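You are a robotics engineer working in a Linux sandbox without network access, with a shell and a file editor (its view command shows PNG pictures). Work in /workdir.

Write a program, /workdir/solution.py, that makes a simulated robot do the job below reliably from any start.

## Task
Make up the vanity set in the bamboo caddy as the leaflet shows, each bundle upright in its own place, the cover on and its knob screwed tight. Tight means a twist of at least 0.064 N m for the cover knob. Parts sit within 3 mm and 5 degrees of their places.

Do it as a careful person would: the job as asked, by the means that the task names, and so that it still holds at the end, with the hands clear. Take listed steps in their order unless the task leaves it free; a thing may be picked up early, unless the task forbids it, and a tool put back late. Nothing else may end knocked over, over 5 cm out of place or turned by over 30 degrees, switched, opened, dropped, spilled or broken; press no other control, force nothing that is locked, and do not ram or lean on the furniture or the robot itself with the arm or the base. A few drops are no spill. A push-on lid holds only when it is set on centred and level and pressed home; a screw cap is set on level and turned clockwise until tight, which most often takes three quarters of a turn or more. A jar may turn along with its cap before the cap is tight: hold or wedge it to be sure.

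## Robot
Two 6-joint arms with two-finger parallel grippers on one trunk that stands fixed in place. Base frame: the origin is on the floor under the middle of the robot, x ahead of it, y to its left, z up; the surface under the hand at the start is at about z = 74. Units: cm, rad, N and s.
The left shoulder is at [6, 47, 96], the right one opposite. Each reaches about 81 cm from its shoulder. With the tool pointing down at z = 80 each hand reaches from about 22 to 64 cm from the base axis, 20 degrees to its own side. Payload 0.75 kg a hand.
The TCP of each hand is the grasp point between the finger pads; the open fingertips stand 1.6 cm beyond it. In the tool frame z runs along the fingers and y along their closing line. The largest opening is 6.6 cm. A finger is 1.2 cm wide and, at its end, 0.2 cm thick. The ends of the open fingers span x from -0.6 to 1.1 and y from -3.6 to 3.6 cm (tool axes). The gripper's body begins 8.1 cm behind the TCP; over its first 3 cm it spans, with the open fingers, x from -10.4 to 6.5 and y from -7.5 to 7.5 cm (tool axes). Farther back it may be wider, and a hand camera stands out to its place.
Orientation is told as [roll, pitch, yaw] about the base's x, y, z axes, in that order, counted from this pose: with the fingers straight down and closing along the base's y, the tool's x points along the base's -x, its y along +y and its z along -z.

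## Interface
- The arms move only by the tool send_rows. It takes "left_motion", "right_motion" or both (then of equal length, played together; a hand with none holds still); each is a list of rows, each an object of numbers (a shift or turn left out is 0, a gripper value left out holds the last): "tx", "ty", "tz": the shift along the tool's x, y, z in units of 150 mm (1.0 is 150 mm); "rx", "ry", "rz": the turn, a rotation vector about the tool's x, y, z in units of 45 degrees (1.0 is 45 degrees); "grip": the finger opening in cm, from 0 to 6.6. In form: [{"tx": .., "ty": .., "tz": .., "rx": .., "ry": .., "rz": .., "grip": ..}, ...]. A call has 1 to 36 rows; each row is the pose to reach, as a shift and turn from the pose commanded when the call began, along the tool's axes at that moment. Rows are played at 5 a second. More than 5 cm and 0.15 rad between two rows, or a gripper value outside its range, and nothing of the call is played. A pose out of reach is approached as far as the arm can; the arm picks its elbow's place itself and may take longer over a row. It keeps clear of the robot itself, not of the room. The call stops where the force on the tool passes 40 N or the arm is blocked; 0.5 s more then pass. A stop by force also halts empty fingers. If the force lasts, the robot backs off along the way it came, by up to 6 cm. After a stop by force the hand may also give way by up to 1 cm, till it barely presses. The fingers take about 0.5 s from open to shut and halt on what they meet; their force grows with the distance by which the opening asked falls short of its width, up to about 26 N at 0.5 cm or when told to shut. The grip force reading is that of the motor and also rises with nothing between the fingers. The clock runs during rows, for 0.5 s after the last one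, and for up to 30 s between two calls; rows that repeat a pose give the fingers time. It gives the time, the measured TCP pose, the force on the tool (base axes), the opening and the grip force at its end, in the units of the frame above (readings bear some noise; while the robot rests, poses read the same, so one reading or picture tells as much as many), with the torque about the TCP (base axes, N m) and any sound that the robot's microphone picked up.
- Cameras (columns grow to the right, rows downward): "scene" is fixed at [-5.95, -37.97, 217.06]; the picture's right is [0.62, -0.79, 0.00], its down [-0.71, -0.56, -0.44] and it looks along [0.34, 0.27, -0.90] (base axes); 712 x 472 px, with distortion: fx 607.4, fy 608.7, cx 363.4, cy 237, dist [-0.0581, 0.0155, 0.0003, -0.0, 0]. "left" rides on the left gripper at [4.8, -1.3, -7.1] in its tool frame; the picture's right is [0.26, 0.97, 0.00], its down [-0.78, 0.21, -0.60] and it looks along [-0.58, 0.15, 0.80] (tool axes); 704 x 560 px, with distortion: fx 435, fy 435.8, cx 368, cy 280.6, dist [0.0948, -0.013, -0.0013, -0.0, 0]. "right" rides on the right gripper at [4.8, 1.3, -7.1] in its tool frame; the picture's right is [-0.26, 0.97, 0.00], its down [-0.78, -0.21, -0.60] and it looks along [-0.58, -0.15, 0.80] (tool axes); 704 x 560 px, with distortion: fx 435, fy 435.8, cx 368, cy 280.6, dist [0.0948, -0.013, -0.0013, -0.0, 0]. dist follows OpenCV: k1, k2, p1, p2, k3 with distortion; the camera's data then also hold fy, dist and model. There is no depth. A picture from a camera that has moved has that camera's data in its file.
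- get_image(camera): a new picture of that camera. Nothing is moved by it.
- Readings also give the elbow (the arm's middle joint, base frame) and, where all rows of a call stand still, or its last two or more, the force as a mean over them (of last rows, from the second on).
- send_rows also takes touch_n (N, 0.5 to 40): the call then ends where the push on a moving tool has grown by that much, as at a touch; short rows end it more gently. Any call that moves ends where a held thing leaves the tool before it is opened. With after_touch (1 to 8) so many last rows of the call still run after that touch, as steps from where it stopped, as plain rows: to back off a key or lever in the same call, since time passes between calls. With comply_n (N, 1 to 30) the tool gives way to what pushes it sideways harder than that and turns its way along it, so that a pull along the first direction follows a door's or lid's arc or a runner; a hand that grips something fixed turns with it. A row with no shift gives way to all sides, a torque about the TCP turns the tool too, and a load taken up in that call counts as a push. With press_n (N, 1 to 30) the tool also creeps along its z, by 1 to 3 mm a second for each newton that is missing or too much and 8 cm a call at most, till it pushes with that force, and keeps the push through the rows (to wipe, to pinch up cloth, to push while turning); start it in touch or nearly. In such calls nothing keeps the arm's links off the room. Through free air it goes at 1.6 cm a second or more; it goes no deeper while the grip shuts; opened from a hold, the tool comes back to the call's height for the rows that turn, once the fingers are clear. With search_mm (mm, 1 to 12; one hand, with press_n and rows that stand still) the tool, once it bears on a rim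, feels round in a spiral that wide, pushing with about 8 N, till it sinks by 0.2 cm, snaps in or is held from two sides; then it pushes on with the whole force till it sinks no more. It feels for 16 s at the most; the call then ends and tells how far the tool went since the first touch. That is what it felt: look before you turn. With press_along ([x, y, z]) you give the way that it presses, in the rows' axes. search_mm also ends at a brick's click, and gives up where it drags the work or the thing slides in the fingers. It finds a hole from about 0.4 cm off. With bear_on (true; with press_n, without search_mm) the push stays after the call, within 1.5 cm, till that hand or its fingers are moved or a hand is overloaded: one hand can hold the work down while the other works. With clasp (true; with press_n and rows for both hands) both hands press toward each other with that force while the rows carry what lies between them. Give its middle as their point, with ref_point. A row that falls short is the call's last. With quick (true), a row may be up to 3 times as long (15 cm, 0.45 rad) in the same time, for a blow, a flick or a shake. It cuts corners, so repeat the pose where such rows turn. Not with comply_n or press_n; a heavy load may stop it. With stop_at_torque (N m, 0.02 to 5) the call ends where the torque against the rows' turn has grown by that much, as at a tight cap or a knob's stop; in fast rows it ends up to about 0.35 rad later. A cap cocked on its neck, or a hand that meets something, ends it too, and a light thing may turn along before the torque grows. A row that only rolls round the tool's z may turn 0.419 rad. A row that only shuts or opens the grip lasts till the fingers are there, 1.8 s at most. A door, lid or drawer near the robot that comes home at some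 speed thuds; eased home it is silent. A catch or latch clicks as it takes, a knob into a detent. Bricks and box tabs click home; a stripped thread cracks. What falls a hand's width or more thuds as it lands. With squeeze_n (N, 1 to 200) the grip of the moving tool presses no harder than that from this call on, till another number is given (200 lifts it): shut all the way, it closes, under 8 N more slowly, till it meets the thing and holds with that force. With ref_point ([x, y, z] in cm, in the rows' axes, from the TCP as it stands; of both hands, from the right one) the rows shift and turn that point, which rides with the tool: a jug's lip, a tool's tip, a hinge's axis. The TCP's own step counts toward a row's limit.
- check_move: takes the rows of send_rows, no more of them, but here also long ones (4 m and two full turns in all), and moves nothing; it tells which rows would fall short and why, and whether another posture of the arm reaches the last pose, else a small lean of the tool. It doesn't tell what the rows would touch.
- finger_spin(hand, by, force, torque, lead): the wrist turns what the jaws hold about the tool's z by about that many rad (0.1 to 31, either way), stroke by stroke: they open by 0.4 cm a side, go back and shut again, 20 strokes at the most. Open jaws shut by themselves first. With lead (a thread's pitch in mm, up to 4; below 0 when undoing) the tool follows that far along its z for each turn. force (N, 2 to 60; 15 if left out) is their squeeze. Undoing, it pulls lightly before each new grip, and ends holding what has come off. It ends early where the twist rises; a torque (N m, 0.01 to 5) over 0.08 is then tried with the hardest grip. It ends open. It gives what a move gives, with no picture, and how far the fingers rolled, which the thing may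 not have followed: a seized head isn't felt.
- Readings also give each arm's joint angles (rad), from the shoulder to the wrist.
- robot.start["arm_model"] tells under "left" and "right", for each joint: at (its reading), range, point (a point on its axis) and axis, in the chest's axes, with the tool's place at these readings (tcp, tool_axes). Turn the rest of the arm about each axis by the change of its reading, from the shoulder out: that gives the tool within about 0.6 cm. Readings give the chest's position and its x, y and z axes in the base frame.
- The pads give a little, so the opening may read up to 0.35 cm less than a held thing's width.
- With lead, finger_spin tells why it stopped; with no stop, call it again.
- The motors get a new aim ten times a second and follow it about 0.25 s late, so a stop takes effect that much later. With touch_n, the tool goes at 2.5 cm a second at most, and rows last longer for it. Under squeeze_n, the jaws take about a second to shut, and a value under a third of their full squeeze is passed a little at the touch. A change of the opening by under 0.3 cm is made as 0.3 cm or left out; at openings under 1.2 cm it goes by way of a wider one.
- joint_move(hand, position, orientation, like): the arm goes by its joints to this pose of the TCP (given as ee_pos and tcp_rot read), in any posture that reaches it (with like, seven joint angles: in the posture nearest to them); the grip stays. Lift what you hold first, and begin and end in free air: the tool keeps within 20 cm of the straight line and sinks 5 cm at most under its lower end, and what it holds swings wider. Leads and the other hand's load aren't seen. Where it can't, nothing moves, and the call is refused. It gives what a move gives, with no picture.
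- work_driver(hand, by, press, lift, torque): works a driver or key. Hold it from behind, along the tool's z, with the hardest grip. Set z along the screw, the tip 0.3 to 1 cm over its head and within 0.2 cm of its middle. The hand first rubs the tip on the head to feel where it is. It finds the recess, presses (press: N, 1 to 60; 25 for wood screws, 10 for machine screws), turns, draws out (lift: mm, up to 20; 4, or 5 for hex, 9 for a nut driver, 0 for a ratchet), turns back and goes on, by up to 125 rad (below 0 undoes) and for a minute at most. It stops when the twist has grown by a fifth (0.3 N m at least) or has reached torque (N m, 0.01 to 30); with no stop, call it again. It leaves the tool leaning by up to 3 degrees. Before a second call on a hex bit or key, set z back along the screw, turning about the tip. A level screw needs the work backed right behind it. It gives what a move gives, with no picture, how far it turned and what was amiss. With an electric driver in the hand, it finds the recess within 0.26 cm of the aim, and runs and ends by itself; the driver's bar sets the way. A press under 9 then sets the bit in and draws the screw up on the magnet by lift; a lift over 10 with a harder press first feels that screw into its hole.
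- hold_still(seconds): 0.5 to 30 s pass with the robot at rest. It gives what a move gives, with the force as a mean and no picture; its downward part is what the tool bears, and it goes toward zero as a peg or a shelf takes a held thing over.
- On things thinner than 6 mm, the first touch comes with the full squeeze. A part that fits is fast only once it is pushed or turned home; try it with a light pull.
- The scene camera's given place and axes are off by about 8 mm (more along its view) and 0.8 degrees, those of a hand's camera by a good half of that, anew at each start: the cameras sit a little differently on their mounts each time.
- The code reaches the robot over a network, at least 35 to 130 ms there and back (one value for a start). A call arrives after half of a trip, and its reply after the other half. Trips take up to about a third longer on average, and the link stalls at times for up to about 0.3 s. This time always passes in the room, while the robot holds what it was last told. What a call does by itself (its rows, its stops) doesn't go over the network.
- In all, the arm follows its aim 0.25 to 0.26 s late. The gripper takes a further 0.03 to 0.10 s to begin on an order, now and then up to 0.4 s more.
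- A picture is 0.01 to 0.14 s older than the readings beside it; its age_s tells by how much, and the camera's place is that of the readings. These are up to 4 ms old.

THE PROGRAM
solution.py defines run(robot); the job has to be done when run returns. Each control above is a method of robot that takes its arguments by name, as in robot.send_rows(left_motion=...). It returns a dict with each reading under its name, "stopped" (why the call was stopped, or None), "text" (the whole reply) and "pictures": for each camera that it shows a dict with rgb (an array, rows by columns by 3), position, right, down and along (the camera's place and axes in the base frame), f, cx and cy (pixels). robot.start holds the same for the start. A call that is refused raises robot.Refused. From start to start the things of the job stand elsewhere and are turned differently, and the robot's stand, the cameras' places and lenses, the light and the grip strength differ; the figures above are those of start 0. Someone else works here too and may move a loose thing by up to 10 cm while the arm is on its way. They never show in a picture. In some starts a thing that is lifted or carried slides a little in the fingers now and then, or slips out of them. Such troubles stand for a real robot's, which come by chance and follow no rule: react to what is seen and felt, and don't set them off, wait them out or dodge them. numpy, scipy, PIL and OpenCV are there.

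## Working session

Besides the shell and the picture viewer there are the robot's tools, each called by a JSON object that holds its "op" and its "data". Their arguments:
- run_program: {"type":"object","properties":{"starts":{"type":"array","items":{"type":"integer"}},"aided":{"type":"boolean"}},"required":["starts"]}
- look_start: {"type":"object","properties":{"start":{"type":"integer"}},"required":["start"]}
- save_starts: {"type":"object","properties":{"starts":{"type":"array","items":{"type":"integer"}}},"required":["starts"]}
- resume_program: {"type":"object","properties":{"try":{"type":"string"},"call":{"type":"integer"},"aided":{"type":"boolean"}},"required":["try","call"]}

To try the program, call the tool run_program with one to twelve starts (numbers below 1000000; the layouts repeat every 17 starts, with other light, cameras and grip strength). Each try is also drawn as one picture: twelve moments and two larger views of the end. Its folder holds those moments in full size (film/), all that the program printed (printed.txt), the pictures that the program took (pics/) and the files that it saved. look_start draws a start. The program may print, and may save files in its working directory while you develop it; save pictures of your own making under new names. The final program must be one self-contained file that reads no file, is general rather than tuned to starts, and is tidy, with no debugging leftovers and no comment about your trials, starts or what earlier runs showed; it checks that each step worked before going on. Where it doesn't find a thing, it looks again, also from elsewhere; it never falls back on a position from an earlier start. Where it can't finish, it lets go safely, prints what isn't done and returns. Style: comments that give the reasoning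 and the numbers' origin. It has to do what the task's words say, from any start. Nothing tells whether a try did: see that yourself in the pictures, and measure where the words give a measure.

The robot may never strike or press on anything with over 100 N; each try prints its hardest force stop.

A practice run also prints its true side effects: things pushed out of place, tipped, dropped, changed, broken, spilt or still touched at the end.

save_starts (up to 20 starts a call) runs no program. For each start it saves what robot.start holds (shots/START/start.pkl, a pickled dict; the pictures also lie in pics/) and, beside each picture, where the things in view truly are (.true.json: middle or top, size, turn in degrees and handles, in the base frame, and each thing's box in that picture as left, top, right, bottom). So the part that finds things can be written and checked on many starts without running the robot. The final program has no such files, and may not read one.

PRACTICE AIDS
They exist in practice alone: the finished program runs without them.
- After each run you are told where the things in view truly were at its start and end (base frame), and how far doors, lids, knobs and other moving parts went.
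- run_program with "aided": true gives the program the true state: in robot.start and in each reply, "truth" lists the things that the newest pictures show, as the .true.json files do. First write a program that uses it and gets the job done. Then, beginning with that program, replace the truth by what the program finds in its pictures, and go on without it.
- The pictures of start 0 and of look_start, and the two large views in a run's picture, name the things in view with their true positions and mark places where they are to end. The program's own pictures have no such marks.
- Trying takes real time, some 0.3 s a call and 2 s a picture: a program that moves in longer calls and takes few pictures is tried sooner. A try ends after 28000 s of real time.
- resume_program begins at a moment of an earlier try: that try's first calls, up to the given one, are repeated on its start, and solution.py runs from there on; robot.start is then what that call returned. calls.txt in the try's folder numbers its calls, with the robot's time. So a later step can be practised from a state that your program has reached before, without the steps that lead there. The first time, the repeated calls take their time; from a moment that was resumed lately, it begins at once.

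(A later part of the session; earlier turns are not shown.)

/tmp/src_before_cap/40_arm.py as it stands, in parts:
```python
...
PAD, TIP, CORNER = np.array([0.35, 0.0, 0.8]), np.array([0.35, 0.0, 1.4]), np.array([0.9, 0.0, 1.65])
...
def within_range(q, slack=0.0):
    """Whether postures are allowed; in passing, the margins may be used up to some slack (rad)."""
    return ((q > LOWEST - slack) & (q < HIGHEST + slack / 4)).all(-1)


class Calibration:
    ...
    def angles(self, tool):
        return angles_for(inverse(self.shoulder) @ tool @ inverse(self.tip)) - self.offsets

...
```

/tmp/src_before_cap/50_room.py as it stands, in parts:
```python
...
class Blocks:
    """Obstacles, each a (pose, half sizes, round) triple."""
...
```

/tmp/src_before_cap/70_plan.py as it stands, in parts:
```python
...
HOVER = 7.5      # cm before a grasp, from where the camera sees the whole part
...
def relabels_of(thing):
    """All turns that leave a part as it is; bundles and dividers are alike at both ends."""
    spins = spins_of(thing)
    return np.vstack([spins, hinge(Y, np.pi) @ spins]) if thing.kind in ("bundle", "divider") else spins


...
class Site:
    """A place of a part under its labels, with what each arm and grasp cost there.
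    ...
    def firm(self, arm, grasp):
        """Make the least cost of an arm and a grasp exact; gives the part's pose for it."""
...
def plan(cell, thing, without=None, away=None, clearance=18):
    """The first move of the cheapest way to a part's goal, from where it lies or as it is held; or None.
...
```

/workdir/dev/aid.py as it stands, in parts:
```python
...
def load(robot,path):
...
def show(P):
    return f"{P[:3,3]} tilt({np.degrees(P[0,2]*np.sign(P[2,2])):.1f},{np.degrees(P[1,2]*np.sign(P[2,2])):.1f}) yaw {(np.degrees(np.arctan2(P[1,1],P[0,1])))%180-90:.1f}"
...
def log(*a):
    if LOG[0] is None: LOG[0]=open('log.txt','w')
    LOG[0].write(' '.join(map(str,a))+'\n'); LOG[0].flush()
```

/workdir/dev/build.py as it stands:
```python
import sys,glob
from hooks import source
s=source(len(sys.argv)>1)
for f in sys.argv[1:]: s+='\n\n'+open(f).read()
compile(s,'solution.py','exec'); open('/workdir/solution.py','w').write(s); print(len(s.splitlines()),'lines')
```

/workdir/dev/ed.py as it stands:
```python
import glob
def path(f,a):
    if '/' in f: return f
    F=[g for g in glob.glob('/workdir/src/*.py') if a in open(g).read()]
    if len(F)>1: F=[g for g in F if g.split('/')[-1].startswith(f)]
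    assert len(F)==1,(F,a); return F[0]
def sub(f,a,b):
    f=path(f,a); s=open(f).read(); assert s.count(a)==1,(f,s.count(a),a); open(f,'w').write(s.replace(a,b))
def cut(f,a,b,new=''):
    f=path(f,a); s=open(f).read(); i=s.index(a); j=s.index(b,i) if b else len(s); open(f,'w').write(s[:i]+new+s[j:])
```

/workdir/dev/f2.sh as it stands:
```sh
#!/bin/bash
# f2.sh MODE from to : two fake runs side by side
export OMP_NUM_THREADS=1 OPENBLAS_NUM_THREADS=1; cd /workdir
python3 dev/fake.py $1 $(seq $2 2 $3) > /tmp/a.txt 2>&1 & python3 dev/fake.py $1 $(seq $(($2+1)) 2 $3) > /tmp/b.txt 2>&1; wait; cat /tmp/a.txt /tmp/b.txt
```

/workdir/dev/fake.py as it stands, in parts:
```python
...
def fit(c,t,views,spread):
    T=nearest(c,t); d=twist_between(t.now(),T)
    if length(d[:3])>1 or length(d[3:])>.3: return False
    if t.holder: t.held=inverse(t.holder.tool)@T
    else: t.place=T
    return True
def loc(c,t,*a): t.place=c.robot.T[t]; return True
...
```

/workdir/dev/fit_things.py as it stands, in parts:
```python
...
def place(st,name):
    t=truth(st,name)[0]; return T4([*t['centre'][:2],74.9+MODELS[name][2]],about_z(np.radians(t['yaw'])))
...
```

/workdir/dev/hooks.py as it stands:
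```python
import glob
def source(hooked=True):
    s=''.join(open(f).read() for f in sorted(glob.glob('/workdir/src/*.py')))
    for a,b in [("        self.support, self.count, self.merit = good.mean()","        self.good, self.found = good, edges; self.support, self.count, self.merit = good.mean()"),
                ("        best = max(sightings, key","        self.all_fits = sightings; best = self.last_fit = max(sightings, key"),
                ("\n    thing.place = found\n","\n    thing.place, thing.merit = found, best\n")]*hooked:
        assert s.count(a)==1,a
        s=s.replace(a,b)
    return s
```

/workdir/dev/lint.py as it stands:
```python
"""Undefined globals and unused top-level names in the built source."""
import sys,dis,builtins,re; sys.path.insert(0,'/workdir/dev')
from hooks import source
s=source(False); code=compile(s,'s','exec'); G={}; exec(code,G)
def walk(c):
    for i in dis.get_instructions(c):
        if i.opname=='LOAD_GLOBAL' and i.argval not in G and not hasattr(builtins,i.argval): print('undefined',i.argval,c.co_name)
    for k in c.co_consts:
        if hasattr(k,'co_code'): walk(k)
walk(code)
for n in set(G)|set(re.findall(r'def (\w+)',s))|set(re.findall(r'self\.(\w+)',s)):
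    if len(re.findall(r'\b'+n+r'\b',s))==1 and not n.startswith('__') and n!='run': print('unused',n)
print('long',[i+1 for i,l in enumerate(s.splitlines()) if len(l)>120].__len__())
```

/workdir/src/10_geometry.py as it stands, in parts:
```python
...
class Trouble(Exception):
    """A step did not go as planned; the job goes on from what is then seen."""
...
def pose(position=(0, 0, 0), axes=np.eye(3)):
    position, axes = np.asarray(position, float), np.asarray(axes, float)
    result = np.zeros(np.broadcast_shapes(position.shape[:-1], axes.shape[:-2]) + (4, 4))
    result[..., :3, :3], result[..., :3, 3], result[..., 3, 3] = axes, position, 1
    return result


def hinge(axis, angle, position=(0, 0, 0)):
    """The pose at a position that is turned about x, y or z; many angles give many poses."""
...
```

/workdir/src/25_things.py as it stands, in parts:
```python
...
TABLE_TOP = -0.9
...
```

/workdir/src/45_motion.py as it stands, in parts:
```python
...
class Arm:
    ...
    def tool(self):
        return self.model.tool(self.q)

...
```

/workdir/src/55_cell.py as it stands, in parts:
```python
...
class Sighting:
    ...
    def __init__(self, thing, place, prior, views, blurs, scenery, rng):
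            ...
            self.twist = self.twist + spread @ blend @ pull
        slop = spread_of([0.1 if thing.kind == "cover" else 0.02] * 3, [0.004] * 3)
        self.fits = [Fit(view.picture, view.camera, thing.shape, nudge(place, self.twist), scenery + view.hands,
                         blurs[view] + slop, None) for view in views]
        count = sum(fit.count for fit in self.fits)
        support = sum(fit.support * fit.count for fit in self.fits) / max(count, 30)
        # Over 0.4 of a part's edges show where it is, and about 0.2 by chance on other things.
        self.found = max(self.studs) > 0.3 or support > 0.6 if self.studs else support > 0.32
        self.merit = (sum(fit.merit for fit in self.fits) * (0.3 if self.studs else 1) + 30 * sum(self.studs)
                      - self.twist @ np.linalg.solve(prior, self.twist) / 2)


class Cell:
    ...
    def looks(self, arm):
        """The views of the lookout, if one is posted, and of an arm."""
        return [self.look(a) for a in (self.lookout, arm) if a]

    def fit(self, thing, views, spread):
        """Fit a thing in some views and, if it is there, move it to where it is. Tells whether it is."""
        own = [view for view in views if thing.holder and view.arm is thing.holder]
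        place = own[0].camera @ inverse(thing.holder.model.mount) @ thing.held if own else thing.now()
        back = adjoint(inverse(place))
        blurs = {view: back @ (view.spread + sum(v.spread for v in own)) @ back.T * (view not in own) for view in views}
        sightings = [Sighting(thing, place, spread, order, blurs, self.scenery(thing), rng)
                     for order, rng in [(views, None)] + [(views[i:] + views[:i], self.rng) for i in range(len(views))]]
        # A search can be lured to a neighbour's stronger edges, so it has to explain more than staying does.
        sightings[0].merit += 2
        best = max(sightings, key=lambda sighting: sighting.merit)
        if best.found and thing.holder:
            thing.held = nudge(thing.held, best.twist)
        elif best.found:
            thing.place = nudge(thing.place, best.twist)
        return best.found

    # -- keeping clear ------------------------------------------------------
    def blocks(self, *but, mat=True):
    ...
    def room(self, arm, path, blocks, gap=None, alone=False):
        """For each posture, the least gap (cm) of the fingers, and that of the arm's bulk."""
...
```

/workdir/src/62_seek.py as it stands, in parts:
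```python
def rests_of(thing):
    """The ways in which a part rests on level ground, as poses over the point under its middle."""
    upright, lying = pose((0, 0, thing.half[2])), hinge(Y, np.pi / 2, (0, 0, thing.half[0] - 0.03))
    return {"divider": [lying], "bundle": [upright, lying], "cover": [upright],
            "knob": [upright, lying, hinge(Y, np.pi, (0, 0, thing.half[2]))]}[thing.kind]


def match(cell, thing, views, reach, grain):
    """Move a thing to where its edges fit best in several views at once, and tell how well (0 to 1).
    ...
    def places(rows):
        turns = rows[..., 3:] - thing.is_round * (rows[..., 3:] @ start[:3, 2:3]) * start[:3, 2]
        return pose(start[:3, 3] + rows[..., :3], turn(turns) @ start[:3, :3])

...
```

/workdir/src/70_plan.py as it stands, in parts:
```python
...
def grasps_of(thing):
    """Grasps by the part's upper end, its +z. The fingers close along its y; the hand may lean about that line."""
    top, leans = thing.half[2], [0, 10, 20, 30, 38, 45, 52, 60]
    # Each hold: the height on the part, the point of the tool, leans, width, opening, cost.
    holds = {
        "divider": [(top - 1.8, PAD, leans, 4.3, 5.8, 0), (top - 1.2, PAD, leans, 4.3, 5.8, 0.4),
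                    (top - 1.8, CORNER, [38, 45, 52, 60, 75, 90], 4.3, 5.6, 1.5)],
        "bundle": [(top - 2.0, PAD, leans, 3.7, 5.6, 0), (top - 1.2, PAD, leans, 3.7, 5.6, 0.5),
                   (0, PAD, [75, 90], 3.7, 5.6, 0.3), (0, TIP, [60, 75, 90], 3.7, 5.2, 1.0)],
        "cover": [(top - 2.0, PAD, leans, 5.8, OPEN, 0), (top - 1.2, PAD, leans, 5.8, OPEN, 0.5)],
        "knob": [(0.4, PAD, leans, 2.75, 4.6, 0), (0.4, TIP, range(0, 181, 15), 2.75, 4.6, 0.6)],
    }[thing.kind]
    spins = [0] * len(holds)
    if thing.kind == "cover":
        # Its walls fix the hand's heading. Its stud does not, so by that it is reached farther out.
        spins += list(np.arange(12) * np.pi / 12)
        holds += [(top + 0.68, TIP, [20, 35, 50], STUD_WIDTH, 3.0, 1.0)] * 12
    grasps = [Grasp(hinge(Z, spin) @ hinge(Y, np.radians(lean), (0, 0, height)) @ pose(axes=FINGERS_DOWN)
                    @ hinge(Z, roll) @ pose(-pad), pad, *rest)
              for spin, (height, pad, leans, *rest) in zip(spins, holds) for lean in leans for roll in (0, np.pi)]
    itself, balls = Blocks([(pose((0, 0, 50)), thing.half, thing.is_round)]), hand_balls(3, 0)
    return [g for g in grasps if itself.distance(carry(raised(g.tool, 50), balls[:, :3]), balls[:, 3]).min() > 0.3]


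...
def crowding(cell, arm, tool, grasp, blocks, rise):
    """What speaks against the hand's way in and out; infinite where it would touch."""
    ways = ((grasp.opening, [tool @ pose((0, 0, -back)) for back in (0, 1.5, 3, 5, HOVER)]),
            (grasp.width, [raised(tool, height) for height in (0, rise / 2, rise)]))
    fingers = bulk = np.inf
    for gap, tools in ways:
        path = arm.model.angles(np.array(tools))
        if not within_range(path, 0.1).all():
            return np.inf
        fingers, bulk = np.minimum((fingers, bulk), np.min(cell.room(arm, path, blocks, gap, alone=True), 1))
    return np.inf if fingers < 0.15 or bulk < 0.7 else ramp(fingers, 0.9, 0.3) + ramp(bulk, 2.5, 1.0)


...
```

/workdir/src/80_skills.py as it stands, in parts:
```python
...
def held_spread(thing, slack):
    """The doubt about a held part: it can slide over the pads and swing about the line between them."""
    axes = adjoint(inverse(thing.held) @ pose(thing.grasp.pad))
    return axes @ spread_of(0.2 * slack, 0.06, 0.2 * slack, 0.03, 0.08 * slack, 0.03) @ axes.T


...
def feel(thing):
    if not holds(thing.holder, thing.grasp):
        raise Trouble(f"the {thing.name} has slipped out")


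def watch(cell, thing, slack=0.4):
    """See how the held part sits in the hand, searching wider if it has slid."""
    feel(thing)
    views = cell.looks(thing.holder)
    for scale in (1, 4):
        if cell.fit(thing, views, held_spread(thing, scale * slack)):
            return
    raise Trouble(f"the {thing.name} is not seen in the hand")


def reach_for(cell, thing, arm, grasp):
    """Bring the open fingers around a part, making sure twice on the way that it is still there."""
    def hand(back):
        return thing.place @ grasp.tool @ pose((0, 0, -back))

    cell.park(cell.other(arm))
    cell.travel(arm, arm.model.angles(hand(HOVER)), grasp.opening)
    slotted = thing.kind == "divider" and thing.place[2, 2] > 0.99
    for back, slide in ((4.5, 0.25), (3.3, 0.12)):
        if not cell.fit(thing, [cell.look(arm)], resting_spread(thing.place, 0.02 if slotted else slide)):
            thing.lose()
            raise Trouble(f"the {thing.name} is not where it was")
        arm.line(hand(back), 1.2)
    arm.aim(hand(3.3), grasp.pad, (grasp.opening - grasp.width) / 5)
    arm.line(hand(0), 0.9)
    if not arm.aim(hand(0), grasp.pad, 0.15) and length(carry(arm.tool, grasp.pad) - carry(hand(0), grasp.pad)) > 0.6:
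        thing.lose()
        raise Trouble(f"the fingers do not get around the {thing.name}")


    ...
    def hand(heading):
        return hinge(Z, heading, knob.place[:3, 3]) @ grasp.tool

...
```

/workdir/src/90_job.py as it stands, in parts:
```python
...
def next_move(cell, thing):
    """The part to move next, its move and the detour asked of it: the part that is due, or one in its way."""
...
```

```bash
cd /workdir && export OMP_NUM_THREADS=1 OPENBLAS_NUM_THREADS=1 && cat > /tmp/t2.py <<'E'
import sys,os,time; sys.path.insert(0,'/workdir/dev')
import cmp
from cmp import *
c=load(NoRobot,'032_start40/at190'); t=c.bundles[1]; a=c.arms[0]; print(show(c.cover.place))
S=Site(c,t,t.place@relabels_of(t),t.grasps,c.blocks(t))
for l,g in zip(*np.nonzero(np.isfinite(S.costs[:,0]))):
    gr=t.grasps[g]; tool=S.places[l]@gr.tool; path=a.model.angles(np.array([tool@pose((0,0,-b)) for b in (0,3,HOVER)]))
    print(round(S.costs[l,0,g],1),path[0],path[-1],within_range(path,.1),*c.room(a,path,S.blocks,5.6,alone=True),*c.room(a,path,c.blocks(t,c.cover),5.6,alone=True))
print(plan(c,t,without=c.cover), plan(c,c.cover,away=t.place[:3,3]))
E
python3 /tmp/t2.py | cut -c1-220
```

```text
[-9.21 15.72  2.9 ] tilt(0.0,0.0) yaw -26.4
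3.7 [-0.62  1.19  0.68 -0.09  0.36  0.16] [-0.61  0.84  1.22 -0.19  0.17  0.26] [ True  True False] [1.72 2.06 3.04] [-1.04  0.81  4.  ] [3.02 4.   4.  ] [4. 4. 4.]
None Move(arm=<Arm object at 0x7f9bc9b84d70>, grasp=Grasp(tool=array([[ 0.24,  0.97, -0.09,  0.04],
       [ 0.91, -0.26, -0.33,  0.14],
       [-0.34, -0.  , -0.94,  5.02],
       [ 0.  ,  0.  ,  0.  ,  1.  ]]), pad=array([0.35, 0.  , 1.4 ]), width=0.58, opening=3.0, cost=1.0), start=array([[-0.9 , -0.44,  0.  , -9.21],
       [ 0.44, -0.9 ,  0.  , 15.72],
       [-0.  ,  0.  ,  1.  ,  2.9 ],
       [ 0.  ,  0.  ,  0.  ,  1.  ]]), end=array([[ -0.87,  -0.5 ,   0.  , -18.  ],
       [  0.5 ,  -0.87,   0.  ,   7.5 ],
       [  0.  ,   0.  ,   1.  ,   2.9 ],
       [  0.  ,   0.  ,   0.  ,   1.  ]]), final=False, cost=np.float64(4.9177243961388255))
```

```bash
cd /workdir && export OMP_NUM_THREADS=1 OPENBLAS_NUM_THREADS=1 && cat > /tmp/t2.py <<'E'
import sys,os,time; sys.path.insert(0,'/workdir/dev')
import cmp
from cmp import *
c=load(NoRobot,'032_start40/at190'); a=c.arms[0]; sh=a.model.shoulder[:3,3]
for t in (c.bundles[1],c.cover,c.knob):
  for rest in rests_of(t):
    for yaw in ((0,) if rest[2,2]>.5 or rest[2,2]<-.5 else (0,.5,1.,1.57)):
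      out=[]
      for d in np.arange(68,81,1.):
        z=TABLE_TOP+rest[2,3]; h=np.sqrt(d*d-(z-sh[2])**2); P=hinge(Z,yaw+.9,(sh[0]+h*np.cos(.9),sh[1]+h*np.sin(.9),TABLE_TOP))@rest
        S=Site(c,t,P@relabels_of(t),t.grasps,Blocks([]))
        for g in range(len(t.grasps)): S.firm(0,g)
        out.append((S.costs[:,0].min(0)+[g.cost for g in t.grasps]).min())
      print(t.name[:5],round(rest[2,2]),yaw,np.array(out).round(1))
E
python3 /tmp/t2.py | cut -c1-220; python3 -c "
import pickle; s=pickle.load(open('/workdir/shots/3/start.pkl','rb')); print([j['range'] for j in s['arm_model']['left']['joints']] if 'joints' in s['arm_model']['left'] else s['arm_model']['left'])"
```

```text
pad s 1 0 [0.5 0.7 0.9 1.  1.2 1.5 1.6 2.1 2.5 4.5 inf inf inf]
pad s 0 0 [0.5 0.5 0.5 0.7 1.  1.2 1.3 1.8 2.4 2.9 inf inf inf]
pad s 0 0.5 [0.5 0.5 0.7 0.8 1.  1.4 2.  3.  4.4 5.5 inf inf inf]
pad s 0 1.0 [1.7 2.6 2.9 3.4 4.6 6.5 inf inf inf inf inf inf inf]
pad s 0 1.57 [3.8 5.1 5.3 5.6 6.1 inf inf inf inf inf inf inf inf]
cover 1 0 [0.5 0.6 0.9 1.1 1.2 1.6 2.3 2.8 3.1 3.6 inf inf inf]
knob 1 0 [0.5 0.6 0.8 1.1 1.2 1.5 2.1 2.5 inf inf inf inf inf]
knob 0 0 [1.1 1.2 1.4 1.8 2.6 4.5 3.  3.  inf inf inf inf inf]
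knob 0 0.5 [1.2 1.4 1.8 2.  2.2 2.6 4.6 4.7 inf inf inf inf inf]
knob 0 1.0 [2.6 2.9 3.2 3.8 inf inf inf inf inf inf inf inf inf]
knob 0 1.57 [3.5 inf inf inf inf inf inf inf inf inf inf inf inf]
knob -1 0 [1.6 1.6 1.8 2.1 2.7 3.3 3.3 3.8 inf inf inf inf inf]
{'at': [0.90024, 0.26878, 0.0, 1.28194, -0.00052, 1.61391, 0.89605], 'range': [[-3.05433, 3.05433], [-1.81514, 1.22173], [0.0, 0.0], [0.03491, 3.10669], [-3.05433, 3.05433], [-1.8326, 2.19911], [-3.05433, 3.05433]], 'point': [[6.0, 47.0, -4.81], [6.0, 47.0, 0.0], [6.0, 47.0, 0.0], [14.52, 36.26, 27.34], [26.94, 20.59, 27.74], [33.16, 12.76, 27.94], [33.01, 12.95, 17.47]], 'axis': [[0.0, 0.0, -1.0], [0.7835, 0.6214, 0.0], [0.0, 0.0, 0.0], [0.7835, 0.6214, 0.0], [-0.6213, 0.7833, -0.02], [0.7835, 0.6214, 0.0005], [0.014, -0.0184, 0.9997]], 'slides': [False, False, False, False, False, False, False], 'tcp': [32.89, 13.13, 7.97], 'tool_axes': [[-0.9999, 0.0032, 0.0132], [0.0035, 0.9998, 0.0184], [-0.0132, 0.0184, -0.9997]]}
```

```bash
cd /workdir && export OMP_NUM_THREADS=1 OPENBLAS_NUM_THREADS=1 && PYTHONPATH=dev python3 - <<'E'
from ed import *
sub('70','''                   (0, PAD, [75, 90], 3.7, 5.6, 0.3), (0, TIP, [60, 75, 90], 3.7, 5.2, 1.0)],''','''                   (top - 1.0, TIP, [45, 52, 56, 60, 64], 3.7, 5.2, 2.0),
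                   (0, PAD, [75, 90], 3.7, 5.6, 0.3), (0, TIP, [60, 75, 90], 3.7, 5.2, 1.0)],''')
sub('70','''within_range(path, 0.1).all():''','''within_range(path, 0.15).all():''')
E
python3 /tmp/t2.py | head -7; cat > /tmp/t3.py <<'E'
import sys,os,time; sys.path.insert(0,'/workdir/dev')
import cmp
from cmp import *
c=load(NoRobot,'032_start40/at190'); t=c.bundles[1]
th,m,d=next_move(c,t); print(th.name,m.arm.side,m.cost,show(m.end)); th.place=m.end
th,m,d=next_move(c,t); print(th.name,m.arm.side,m.cost,m.grasp.pad,show(m.end))
E
python3 /tmp/t3.py; grep -n "" runs/032_start46/log.txt | awk -F: '$1>60' | sed 's/ \+/ /g; s/\[ /[/g' | grep -A48 -m1 "insert_divider" | cut -c1-230
```

```text
pad s 1 0 [0.5 0.7 0.9 1.  1.2 1.5 1.6 2.1 2.5 4.2 inf inf inf]
pad s 0 0 [0.5 0.5 0.5 0.7 1.  1.2 1.3 1.8 2.4 2.9 4.5 inf inf]
pad s 0 0.5 [0.5 0.5 0.7 0.8 1.  1.4 2.  3.  4.3 5.1 inf inf inf]
pad s 0 1.0 [1.7 2.6 2.9 3.4 4.4 6.5 7.4 7.8 inf inf inf inf inf]
pad s 0 1.57 [3.8 5.1 5.3 5.6 6.1 inf inf inf inf inf inf inf inf]
cover 1 0 [0.5 0.6 0.9 1.1 1.2 1.6 2.3 2.8 3.1 3.6 inf inf inf]
knob 1 0 [0.5 0.6 0.8 1.1 1.2 1.5 2.1 2.5 inf inf inf inf inf]
cover left 4.9177243961388255 [-18.    7.5   2.9] tilt(0.0,0.0) yaw -30.0
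pad stack left 8.570243206958704 [0.35 0.   1.4 ] [0.   0.   4.05] tilt(0.0,0.0) yaw -0.0
71:== insert_divider left divider #75 t206
72: #76 r n21 q2 0.76 lag[1 15 -4 -24 6 5] F[-4. -4. 1.] M0.05 gap 4.24 [-3.05 -0.13 8.84] tilt(0.2,-0.6) yaw 0.1 
73: #77 l n17 q2 1.72 lag[3 -7 10 -5 3 2] F[-3. 2. 0.] M-0.04 gap 6.59 [-14.99 -6.75 16.47] 
74:v003 #79 left ok2 B0.8 T91/0.85 B0.8 T102/0.25 d0.03/1 [-3.02 -0.18 8.83] tilt(0.2,-1.5) yaw -1.0 | true [-2.81 -0.15 7.8 ] tilt 1 yaw -2
75: #80 r n12 q2 1.09 lag[2 26 -3 -19 2 16] F[4. 4. 3.] M-0.04 gap 4.24 [-2.94 -0.89 8.58] tilt(0.4,-11.6) yaw 0.1 
76: #81 r n3 q2 1.08 lag[13 2 9 -16 1 3] F[-7. -3. 4.] M-0.06 gap 4.24 [-2.9 -0.82 8.62] tilt(0.5,-11.9) yaw 0.7 
77: #82 r n3 q2 1.07 lag[15 6 1 -19 6 8] F[-7. -3. 5.] M0.03 gap 4.24 [-2.88 -0.7 8.58] tilt(0.4,-11.5) yaw 0.1 
78: #83 r n3 q2 1.08 lag[3 5 -7 -14 -3 9] F[1. 0. 4.] M-0.06 gap 4.29 [-2.22 -0.21 8.34] tilt(0.3,-11.6) yaw -0.5 
79: #84 r n3 q2 1.08 lag[-10 7 6 -18 1 -1] F[-5. -4. 3.] M-0.03 gap 4.27 [-2.17 -0.21 8.27] tilt(0.0,-11.6) yaw -0.3 
80:v004 #86 left ok1 B0.8 T124/0.35 B0.7 T95/0.74 d0.18/3 [-2.07 -0.18 8.17] tilt(-0.0,-11.9) yaw 3.1 | true [-2.41 -0.17 7.5 ] tilt 10 yaw 4
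81: #87 r n6 q2 1.11 lag[-11 26 -8 -19 1 2] F[4. 2. 3.] M0.07 gap 4.29 [-2.17 -0.12 8.2 ] tilt(0.1,-11.8) yaw -0.5 
82: #88 r n3 q2 1.11 lag[-10 4 2 -26 -1 4] F[-3. -3. 4.] M0.06 gap 4.29 [-2.28 -0.13 8.24] tilt(-0.0,-12.0) yaw -0.2 
83: #89 r n3 q2 1.11 lag[-11 5 -12 -24 -4 5] F[2. -1. 6.] M0.07 gap 4.29 [-2.35 -0.19 8.1 ] tilt(0.2,-11.7) yaw -0.6 
84: #90 r n3 q2 1.11 lag[-11 5 -12 -20 -7 6] F[4. 0. 8.] M0.06 gap 4.29 [-2.36 -0.15 8.12] tilt(0.2,-11.8) yaw -0.7 
85: #91 r n3 q2 1.11 lag[-12 5 -12 -22 -6 16] F[3. 1. 8.] M-0.02 gap 4.29 [-2.32 -0.18 8.09] tilt(0.1,-11.8) yaw -0.5 
86: #92 r n7 q2 1.12 lag[-14 0 -12 -22 -10 12] F[3. -0. 10.] M0.02 gap 4.32 [-2.41 -0.03 7.91] tilt(0.5,-12.4) yaw -0.7 
87: #93 r n3 q2 1.17 lag[-12 0 -3 -18 -11 1] F[2. -0. 6.] M0.0 gap 4.24 [-1.55 -0.36 7.26] tilt(-0.6,-12.6) yaw -0.4 
88: #94 r n7 q2 1.13 lag[-17 0 1 -28 2 3] F[-4. -4. 6.] M0.02 gap 4.24 [-2.11 -0.26 7.33] tilt(0.1,-11.9) yaw -0.4 
89: #95 r n3 q2 1.15 lag[-20 2 -9 -22 -5 3] F[2. -1. 9.] M0.06 gap 4.27 [-1.17 -0.13 6.74] tilt(-1.3,-12.2) yaw -0.3 
90: #96 r n10 q2 1.03 lag[-1 4 10 -22 -9 -1] F[-4. -3. 3.] M0.0 gap 4.24 [-2.18 -0.35 6.95] tilt(0.1,-7.2) yaw -0.4 
91: #97 r n9 q2 0.95 lag[-2 3 1 -22 3 -2] F[-5. -3. 5.] M0.03 gap 4.24 [-2.19 -0.14 6.83] tilt(0.2,-4.9) yaw -0.2 
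92: #98 r n3 q2 0.98 lag[-19 4 -9 -16 -5 6] F[2. -2. 8.] M0.01 gap 4.29 [-1.21 0.14 6.17] tilt(-1.1,-5.1) yaw -0.6 
93: #99 r n11 q2 0.84 lag[-10 -1 4 -20 -2 -4] F[-2. -2. 6.] M0.13 gap 4.24 [-2.53 0.05 6.36] tilt(0.4,-1.8) yaw 0.1 
94: #100 r n3 q2 0.87 lag[-8 1 -11 -2 -5 4] F[3. 1. 10.] M-0.04 gap 4.24 [-1.95 0.05 6.01] tilt(-0.1,-1.9) yaw -0.0 
95:v005 #102 left MISS0 B0.8 T78/0.12 B0.7 T61/0.05 d0.00/0 [-1.91 0.03 5.99] tilt(-0.1,-1.8) yaw -0.0 | true [-2.2 0.02 7.2 ] tilt 18 yaw -1
96:v006 #102 left ok1 B0.8 T113/0.64 B0.7 T111/0.87 d1.17/18 [-2.2 0.01 7.13] tilt(17.1,-0.2) yaw -0.2 | true [-2.2 0.02 7.2 ] tilt 18 yaw -1
97: #103 r n6 q2 0.86 lag[-6 43 11 -22 2 -2] F[0. -0. -2.] M0.02 gap 4.24 [-2.05 -0.37 7.64] tilt(16.4,0.6) yaw 0.2 
98:!! the right arm does not reach
99:== recover #103 t250
100:== plan left divider #103 t250
101: -> right 4.7 w4.3 29u 12u stop [21. 5. 3.6] tilt(0.0,0.0) yaw 0.0
102:== put left divider #103 t250
103:== set_down left divider #103 t250
104: #104 r n21 q2 1.03 lag[2 5 -7 -20 -1 5] F[-0. 1. 1.] M-0.03 gap 4.24 [21.34 4.98 6.01] tilt(-0.2,0.3) yaw 0.1 
105:v007 #106 left ok1 B0.9 T85/0.99 B0.7 T115/0.85 d0.11/3 [21.25 4.97 6.07] tilt(2.9,0.3) yaw 0.3 | true [21.28 4.79 6.1 ] tilt 3 yaw 0
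106: #107 r n6 q2 1.00 lag[-9 15 -8 -19 9 -2] F[-6. -2. 1.] M0.04 gap 4.24 [21. 5.18 5.09] tilt(-0.0,0.2) yaw 0.2 
107: #108 r n3 q2 1.02 lag[-8 38 -10 -22 0 0] F[7. 2. -1.] M0.02 gap 4.24 [21.08 4.94 4.78] tilt(-0.3,0.4) yaw 0.0 
108: #109 r n3 q2 1.02 lag[-6 33 -3 -25 -2 0] F[4. 1. -2.] M0.03 gap 4.24 [21. 4.83 4.92] tilt(-0.3,0.3) yaw 0.1 
109: #110 r n3 q2 1.01 lag[0 34 5 -18 0 0] F[0. 1. -2.] M-0.03 gap 4.24 [21.17 5.15 5.21] tilt(0.2,0.0) yaw -0.4 
110: #111 r n3 q2 1.01 lag[-8 34 -12 -19 3 0] F[6. 2. -1.] M0.05 gap 4.24 [20.99 5.04 5.19] tilt(-0.0,0.1) yaw -0.0 
111: #112 r n7 q2 1.02 lag[-8 1 -13 -24 20 15] F[-5. -2. 8.] M0.01 gap 4.24 [21.05 4.84 4.65] tilt(-0.1,0.5) yaw -0.0 
112:v008 #114 left ok1 B0.9 T62/0.81 B0.8 T115/0.57 d0.10/1 [21.05 4.82 4.75] tilt(-1.3,1.4) yaw -0.2 | true [21.08 4.7 4.7 ] tilt 2 yaw -1
113: #115 r n7 q2 1.00 lag[-8 38 5 -21 5 -1] F[1. 1. -2.] M0.03 gap 4.24 [21.13 4.68 6.38] tilt(-1.6,2.0) yaw -0.0 
114:!! the left divider does not go down
115:== set_down left divider #115 t266
116: #116 r n5 q2 1.03 lag[1 43 -20 -20 9 12] F[7. 2. -3.] M-0.05 gap 4.24 [21.16 5.09 5.88] tilt(0.0,0.5) yaw -0.3 
117:v009 #118 left ok1 B0.9 T59/0.97 B0.7 T113/0.84 d0.10/1 [21.16 5.11 5.77] tilt(0.8,0.0) yaw -0.2 | true [21.19 5. 5.8 ] tilt 1 yaw -1
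118: #119 r n3 q2 1.04 lag[-8 11 -6 -19 10 -1] F[-4. -2. 1.] M0.06 gap 4.24 [21.03 4.69 4.95] tilt(-0.2,0.8) yaw 0.2 
119: #120 r n3 q2 1.04 lag[-8 37 -6 -21 5 -1] F[4. 0. -1.] M-0.01 gap 4.24 [21.04 4.85 4.95] tilt(-0.2,0.4) yaw 0.2 
```

```bash
cd /workdir && cat > dev/sup.py <<'E'
import re,glob,sys,numpy as np
R={}
for f in sorted(sum([glob.glob(f'/workdir/runs/{p}*/log.txt') for p in sys.argv[1:]],[])):
    for l in open(f):
        m=re.match(r'(v\d+) #(\d+) (.....?) ?(ok|MISS)\d (.*) d[\d.]+/\d+ \[(.*?)\] tilt.*true \[(.*)\]',l)
        if not m: continue
        T=[(int(a),float(b)) for a,b in re.findall(r'T(\d+)/([\d.]+)',m[5])]
        e=np.array(m[6].split(),float)-np.array(m[7].split(),float); k={'left':'div','right':'div'}.get(m[3].strip(),m[3].strip())
        if len(T)==2 and m[4]=='ok':
            lo=min([b for a,b in T if a>25]+[1]); R.setdefault(k,[]).append((lo,np.linalg.norm(e)))
            if np.linalg.norm(e)>.3: print(f.split('/')[3],m[1],k,T,e.round(2))
for k,v in R.items():
    v=np.array(v); print(k,len(v),'minsup of good',np.percentile(v[v[:,1]<.3,0],[0,5,20,50]).round(2),'err',np.percentile(v[:,1],[50,90,100]).round(2))
E
python3 dev/sup.py 02[6-9] 03[0-2] 039
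```

```text
029_start33 v038 cover [(207, 0.65), (97, 0.87)] [ 0.02  0.37 -0.26]
029_start33 v039 cover [(199, 0.64), (98, 0.86)] [-0.01  0.27 -0.25]
030_start48 v013 div [(111, 0.77), (96, 0.39)] [ 0.31 -0.01 -0.16]
032_start46 v003 div [(91, 0.85), (102, 0.25)] [-0.21 -0.03  1.03]
032_start46 v004 div [(124, 0.35), (95, 0.74)] [ 0.34 -0.01  0.67]
032_start52 v033 pad s [(54, 0.83), (55, 0.38)] [0.21 0.19 0.12]
032_start53 v034 pad s [(86, 0.44), (53, 0.36)] [-0.06  0.07 -0.75]
div 149 minsup of good [0.05 0.46 0.57 0.68] err [0.1  0.17 1.05]
pink 80 minsup of good [0.42 0.49 0.58 0.65] err [0.11 0.17 0.23]
pad s 91 minsup of good [0.38 0.44 0.6  0.71] err [0.11 0.22 0.76]
black 86 minsup of good [0.33 0.44 0.51 0.55] err [0.1  0.16 0.23]
cover 60 minsup of good [0.53 0.56 0.64 0.74] err [0.11 0.2  0.45]
knob 35 minsup of good [0.46 0.49 0.6  0.66] err [0.08 0.13 0.15]
```

```bash
cd /workdir && export OMP_NUM_THREADS=1 OPENBLAS_NUM_THREADS=1 && PYTHONPATH=dev python3 - <<'E'
from ed import *
sub('55','''        """Fit a thing in some views and, if it is there, move it to where it is. Tells whether it is."""''','''        """Fit a thing in some views and, if it is there, move it to where it is. Gives the sighting, or None."""''')
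sub('55','''        return best.found
''','''        return best if best.found else None
''')
sub('55','''        self.merit = (sum(fit.merit''','''        self.agreed = all(fit.support > 0.42 for fit in self.fits if fit.count > 25)
        self.merit = (sum(fit.merit''')
cut('80','def watch(','def reach_for','''def watch(cell, thing, slack=0.4):
    """See how the held part sits in the hand. Unless the views agree, it may have slid: look again, and wider."""
    for slack in (slack, 2.5, 4):
        feel(thing)
        sighting = cell.fit(thing, cell.looks(thing.holder), held_spread(thing, slack))
        if sighting and sighting.agreed:
            return
    if not sighting:
        raise Trouble(f"the {thing.name} is not seen in the hand")


''')
E
sed -i 's/^    return True$/    return types.SimpleNamespace(agreed=True)/' dev/fake.py
grep -H '!!' runs/02[6-9]*/log.txt runs/03[0-2]*/log.txt | grep -v 'calls\|made up\|ABORT' | sed 's/runs\///; s/\/log.txt:!!//' | cut -c1-110;  sed 's/ \+/ /g; s/\[ /[/g' runs/032_start52/log.txt | grep -B26 -A3 -m1 '!!' | sed 's/ q2 [0-9.]*//; s/ gap [0-9.]*//' | cut -c1-200
```

```text
029_start34 the pad stack is not where it was
029_start36 the pad stack is not where it was
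029_start36 the black bundle is not where it was
029_start36 the black bundle is not where it was
029_start36 the black bundle is not where it was
030_start40 the cover is not found
030_start40 the cover is not found
030_start40 the cover is not found
030_start40 the cover is not found
030_start46 no arm can bring the pad stack to its place
030_start46 stopped in row 13 (right hand): the held thing left the tool; the commanded pose is now the measur
030_start46 the fingers missed the cover
030_start46 the fingers missed the cover
030_start48 the right divider catches
030_start48 the right divider catches
032_start40 the board is not where it was
032_start40 the board is not where it was
032_start40 the pad stack is not where it was
032_start40 no arm can bring the pad stack to its place
032_start46 the right arm does not reach
032_start46 the left divider does not go down
032_start46 stopped in row 29 (left hand): the held thing left the tool; the commanded pose is now the measure
032_start46 the knob has not come tight
032_start52 the left divider catches
032_start53 stopped in row 12 (right hand): the held thing left the tool; the commanded pose is now the measur
 #42 r n3 lag[9 20 -6 17 6 -2] F[4. 2. -2.] M-0.03 [20.85 4.95 5.66] 
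 #43 r n3 lag[7 19 -2 17 0 -5] F[4. 2. 1.] M0.0 [21. 5.02 5.58] 
 #44 r n2 lag[7 19 -2 15 0 -5] F[3. 2. 0.] M-0.04 [21.02 5.02 5.57] 
 #45 r n7 lag[7 27 8 14 4 -9] F[0. 1. -3.] M0.01 [21.15 4.99 6.16] tilt(-0.5,-0.0) yaw -0.1 
== plan left divider #45 t129
 -> right 2.2 w4.3 38u 38u goal
== put left divider #45 t129
== insert_divider left divider #45 t129
 #46 r n22 lag[-2 16 -30 -3 18 7] F[-6. -4. 1.] M0.06 [-2.73 0.2 9.08] tilt(-0.1,-0.5) yaw 0.1 
 #47 l n16 lag[6 -9 12 2 2 -9] F[-3. 2. -0.] M0.0 [-13.86 -8.72 17.79] 
v003 #49 left ok0 B0.8 T99/0.86 B0.7 T103/0.60 d0.17/2 [-2.81 0.28 9.23] tilt(1.7,-0.9) yaw 0.1 | true [-2.75 0.31 9.2 ] tilt 2 yaw 0
 #50 r n12 lag[-5 38 -30 -8 19 4] F[6. 6. -2.] M0.01 [-2.42 -0.3 8. ] tilt(-0.7,-11.5) yaw 0.2 
 #51 r n3 lag[-6 36 -23 0 13 1] F[7. 6. -1.] M0.02 [-2.51 -0.45 8.09] tilt(-0.2,-11.4) yaw 0.2 
v004 #53 left ok0 B0.8 T95/0.71 B0.7 T100/0.61 d0.03/0 [-2.53 -0.5 8.06] tilt(-0.1,-11.4) yaw 0.4 | true [-2.56 -0.47 8.1 ] tilt 11 yaw 0
 #54 r n6 lag[-4 2 -12 1 2 2] F[1. 1. 0.] M-0.01 [-2.57 -0.59 7.5 ] tilt(0.2,-11.6) yaw -0.2 
 #55 r n4 lag[-4 -1 -10 -1 0 1] F[1. 0. 2.] M0.0 [-2.54 -0.69 7.11] tilt(0.2,-11.8) yaw -0.1 
 #56 r n3 lag[-3 0 -17 13 -1 -2] F[1. 2. 4.] M-0.06 [-2.19 -0.65 6.71] tilt(-0.5,-11.8) yaw 0.0 
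 #57 r n9 lag[2 9 -17 -8 19 3] F[-6. -6. 1.] M0.02 [-2.45 -0.4 7.18] tilt(-0.2,-6.9) yaw -0.1 
 #58 r n8 lag[3 2 -7 -2 5 1] F[-7. -6. 2.] M-0.04 [-2.52 -0.17 7. ] tilt(0.3,-5.2) yaw -0.1 
 #59 r n3 lag[1 9 -40 12 6 1] F[4. 4. 7.] M-0.02 [-2.54 -0.32 6.86] tilt(-0.1,-5.7) yaw 0.3 
 #60 r n14 lag[5 2 -29 7 1 2] F[1. 2. 7.] M-0.06 [-2.56 -0.54 6.74] tilt(-0.6,-6.4) yaw 0.8 
 #61 r n14 lag[12 -1 -22 -7 12 8] F[-7. -6. 4.] M0.02 [-3.01 -0.17 7. ] tilt(0.7,-1.9) yaw -0.0 
 #62 r n3 lag[6 4 -29 15 0 -5] F[5. 5. 6.] M0.01 [-2.61 -0.29 6.8 ] tilt(0.2,-2.6) yaw 0.7 
 #63 r n14 lag[6 4 -36 10 7 0] F[3. 3. 8.] M0.06 [-2.63 -0.25 6.81] tilt(-0.3,-3.4) yaw 1.4 
 #64 r n14 lag[8 4 -33 5 1 5] F[3. 4. 6.] M-0.06 [-2.62 -0.26 6.64] tilt(-1.0,-4.3) yaw 1.9 
 #65 r n7 lag[7 47 -22 -5 14 5] F[0. 0. -3.] M0.0 [-2.56 -0.07 8.31] tilt(-1.4,-4.3) yaw 1.7 
!! the left divider catches
== insert_divider left divider #65 t170
 #66 r n7 lag[6 15 -24 -6 13 3] F[-1. -0. 0.] M0.03 [-2.61 0.16 9.02] tilt(0.1,-0.3) yaw -0.1 
v005 #68 left ok0 B0.8 T95/0.83 B0.7 T85/0.75 d0.27/2 [-2.67 0.21 9.3 ] tilt(-0.4,-2.1) yaw 0.0 | true [-2.74 0.22 9.5 ] tilt 2 yaw 0
```

```bash
cd /workdir && df -h . | tail -1 && du -sh runs && sed -i "1s/.*/RESUME=None; MAXREC=12; SCREW=True; R=[0]/" dev/trace.py && sed -i 's/if k==.get_image.: s.truth=o.get(.truth.)/if k=="get_image": s.truth=o.get("truth")/' dev/aid.py && python3 dev/lint.py; dev/f2.sh 0 0 16 | cut -c1-150; python3 dev/build.py dev/aid.py dev/trace.py
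```

```text
/dev/vda        252G  7.0G   75G   9% /
5.1G	runs
long 10
0 | OK  [717s 14s]
2 glide3.7 | OK  [774s 9s]
4 glide3.0 | OK  [707s 8s]
6 glide3.0 | OK  [743s 15s]
8 | OK  [792s 10s]
10 | OK  [725s 7s]
12 glide3.7 | OK  [806s 11s]
14 | OK  [761s 17s]
16 glide3.0 | OK  [745s 28s]
1 glide3.7 | OK  [760s 8s]
3 | OK  [651s 5s]
5 | OK  [651s 5s]
7 | OK  [651s 5s]
9 glide3.7 | OK  [817s 12s]
11 | OK  [657s 5s]
13 | OK  [658s 6s]
15 | OK  [658s 5s]
2507 lines
```

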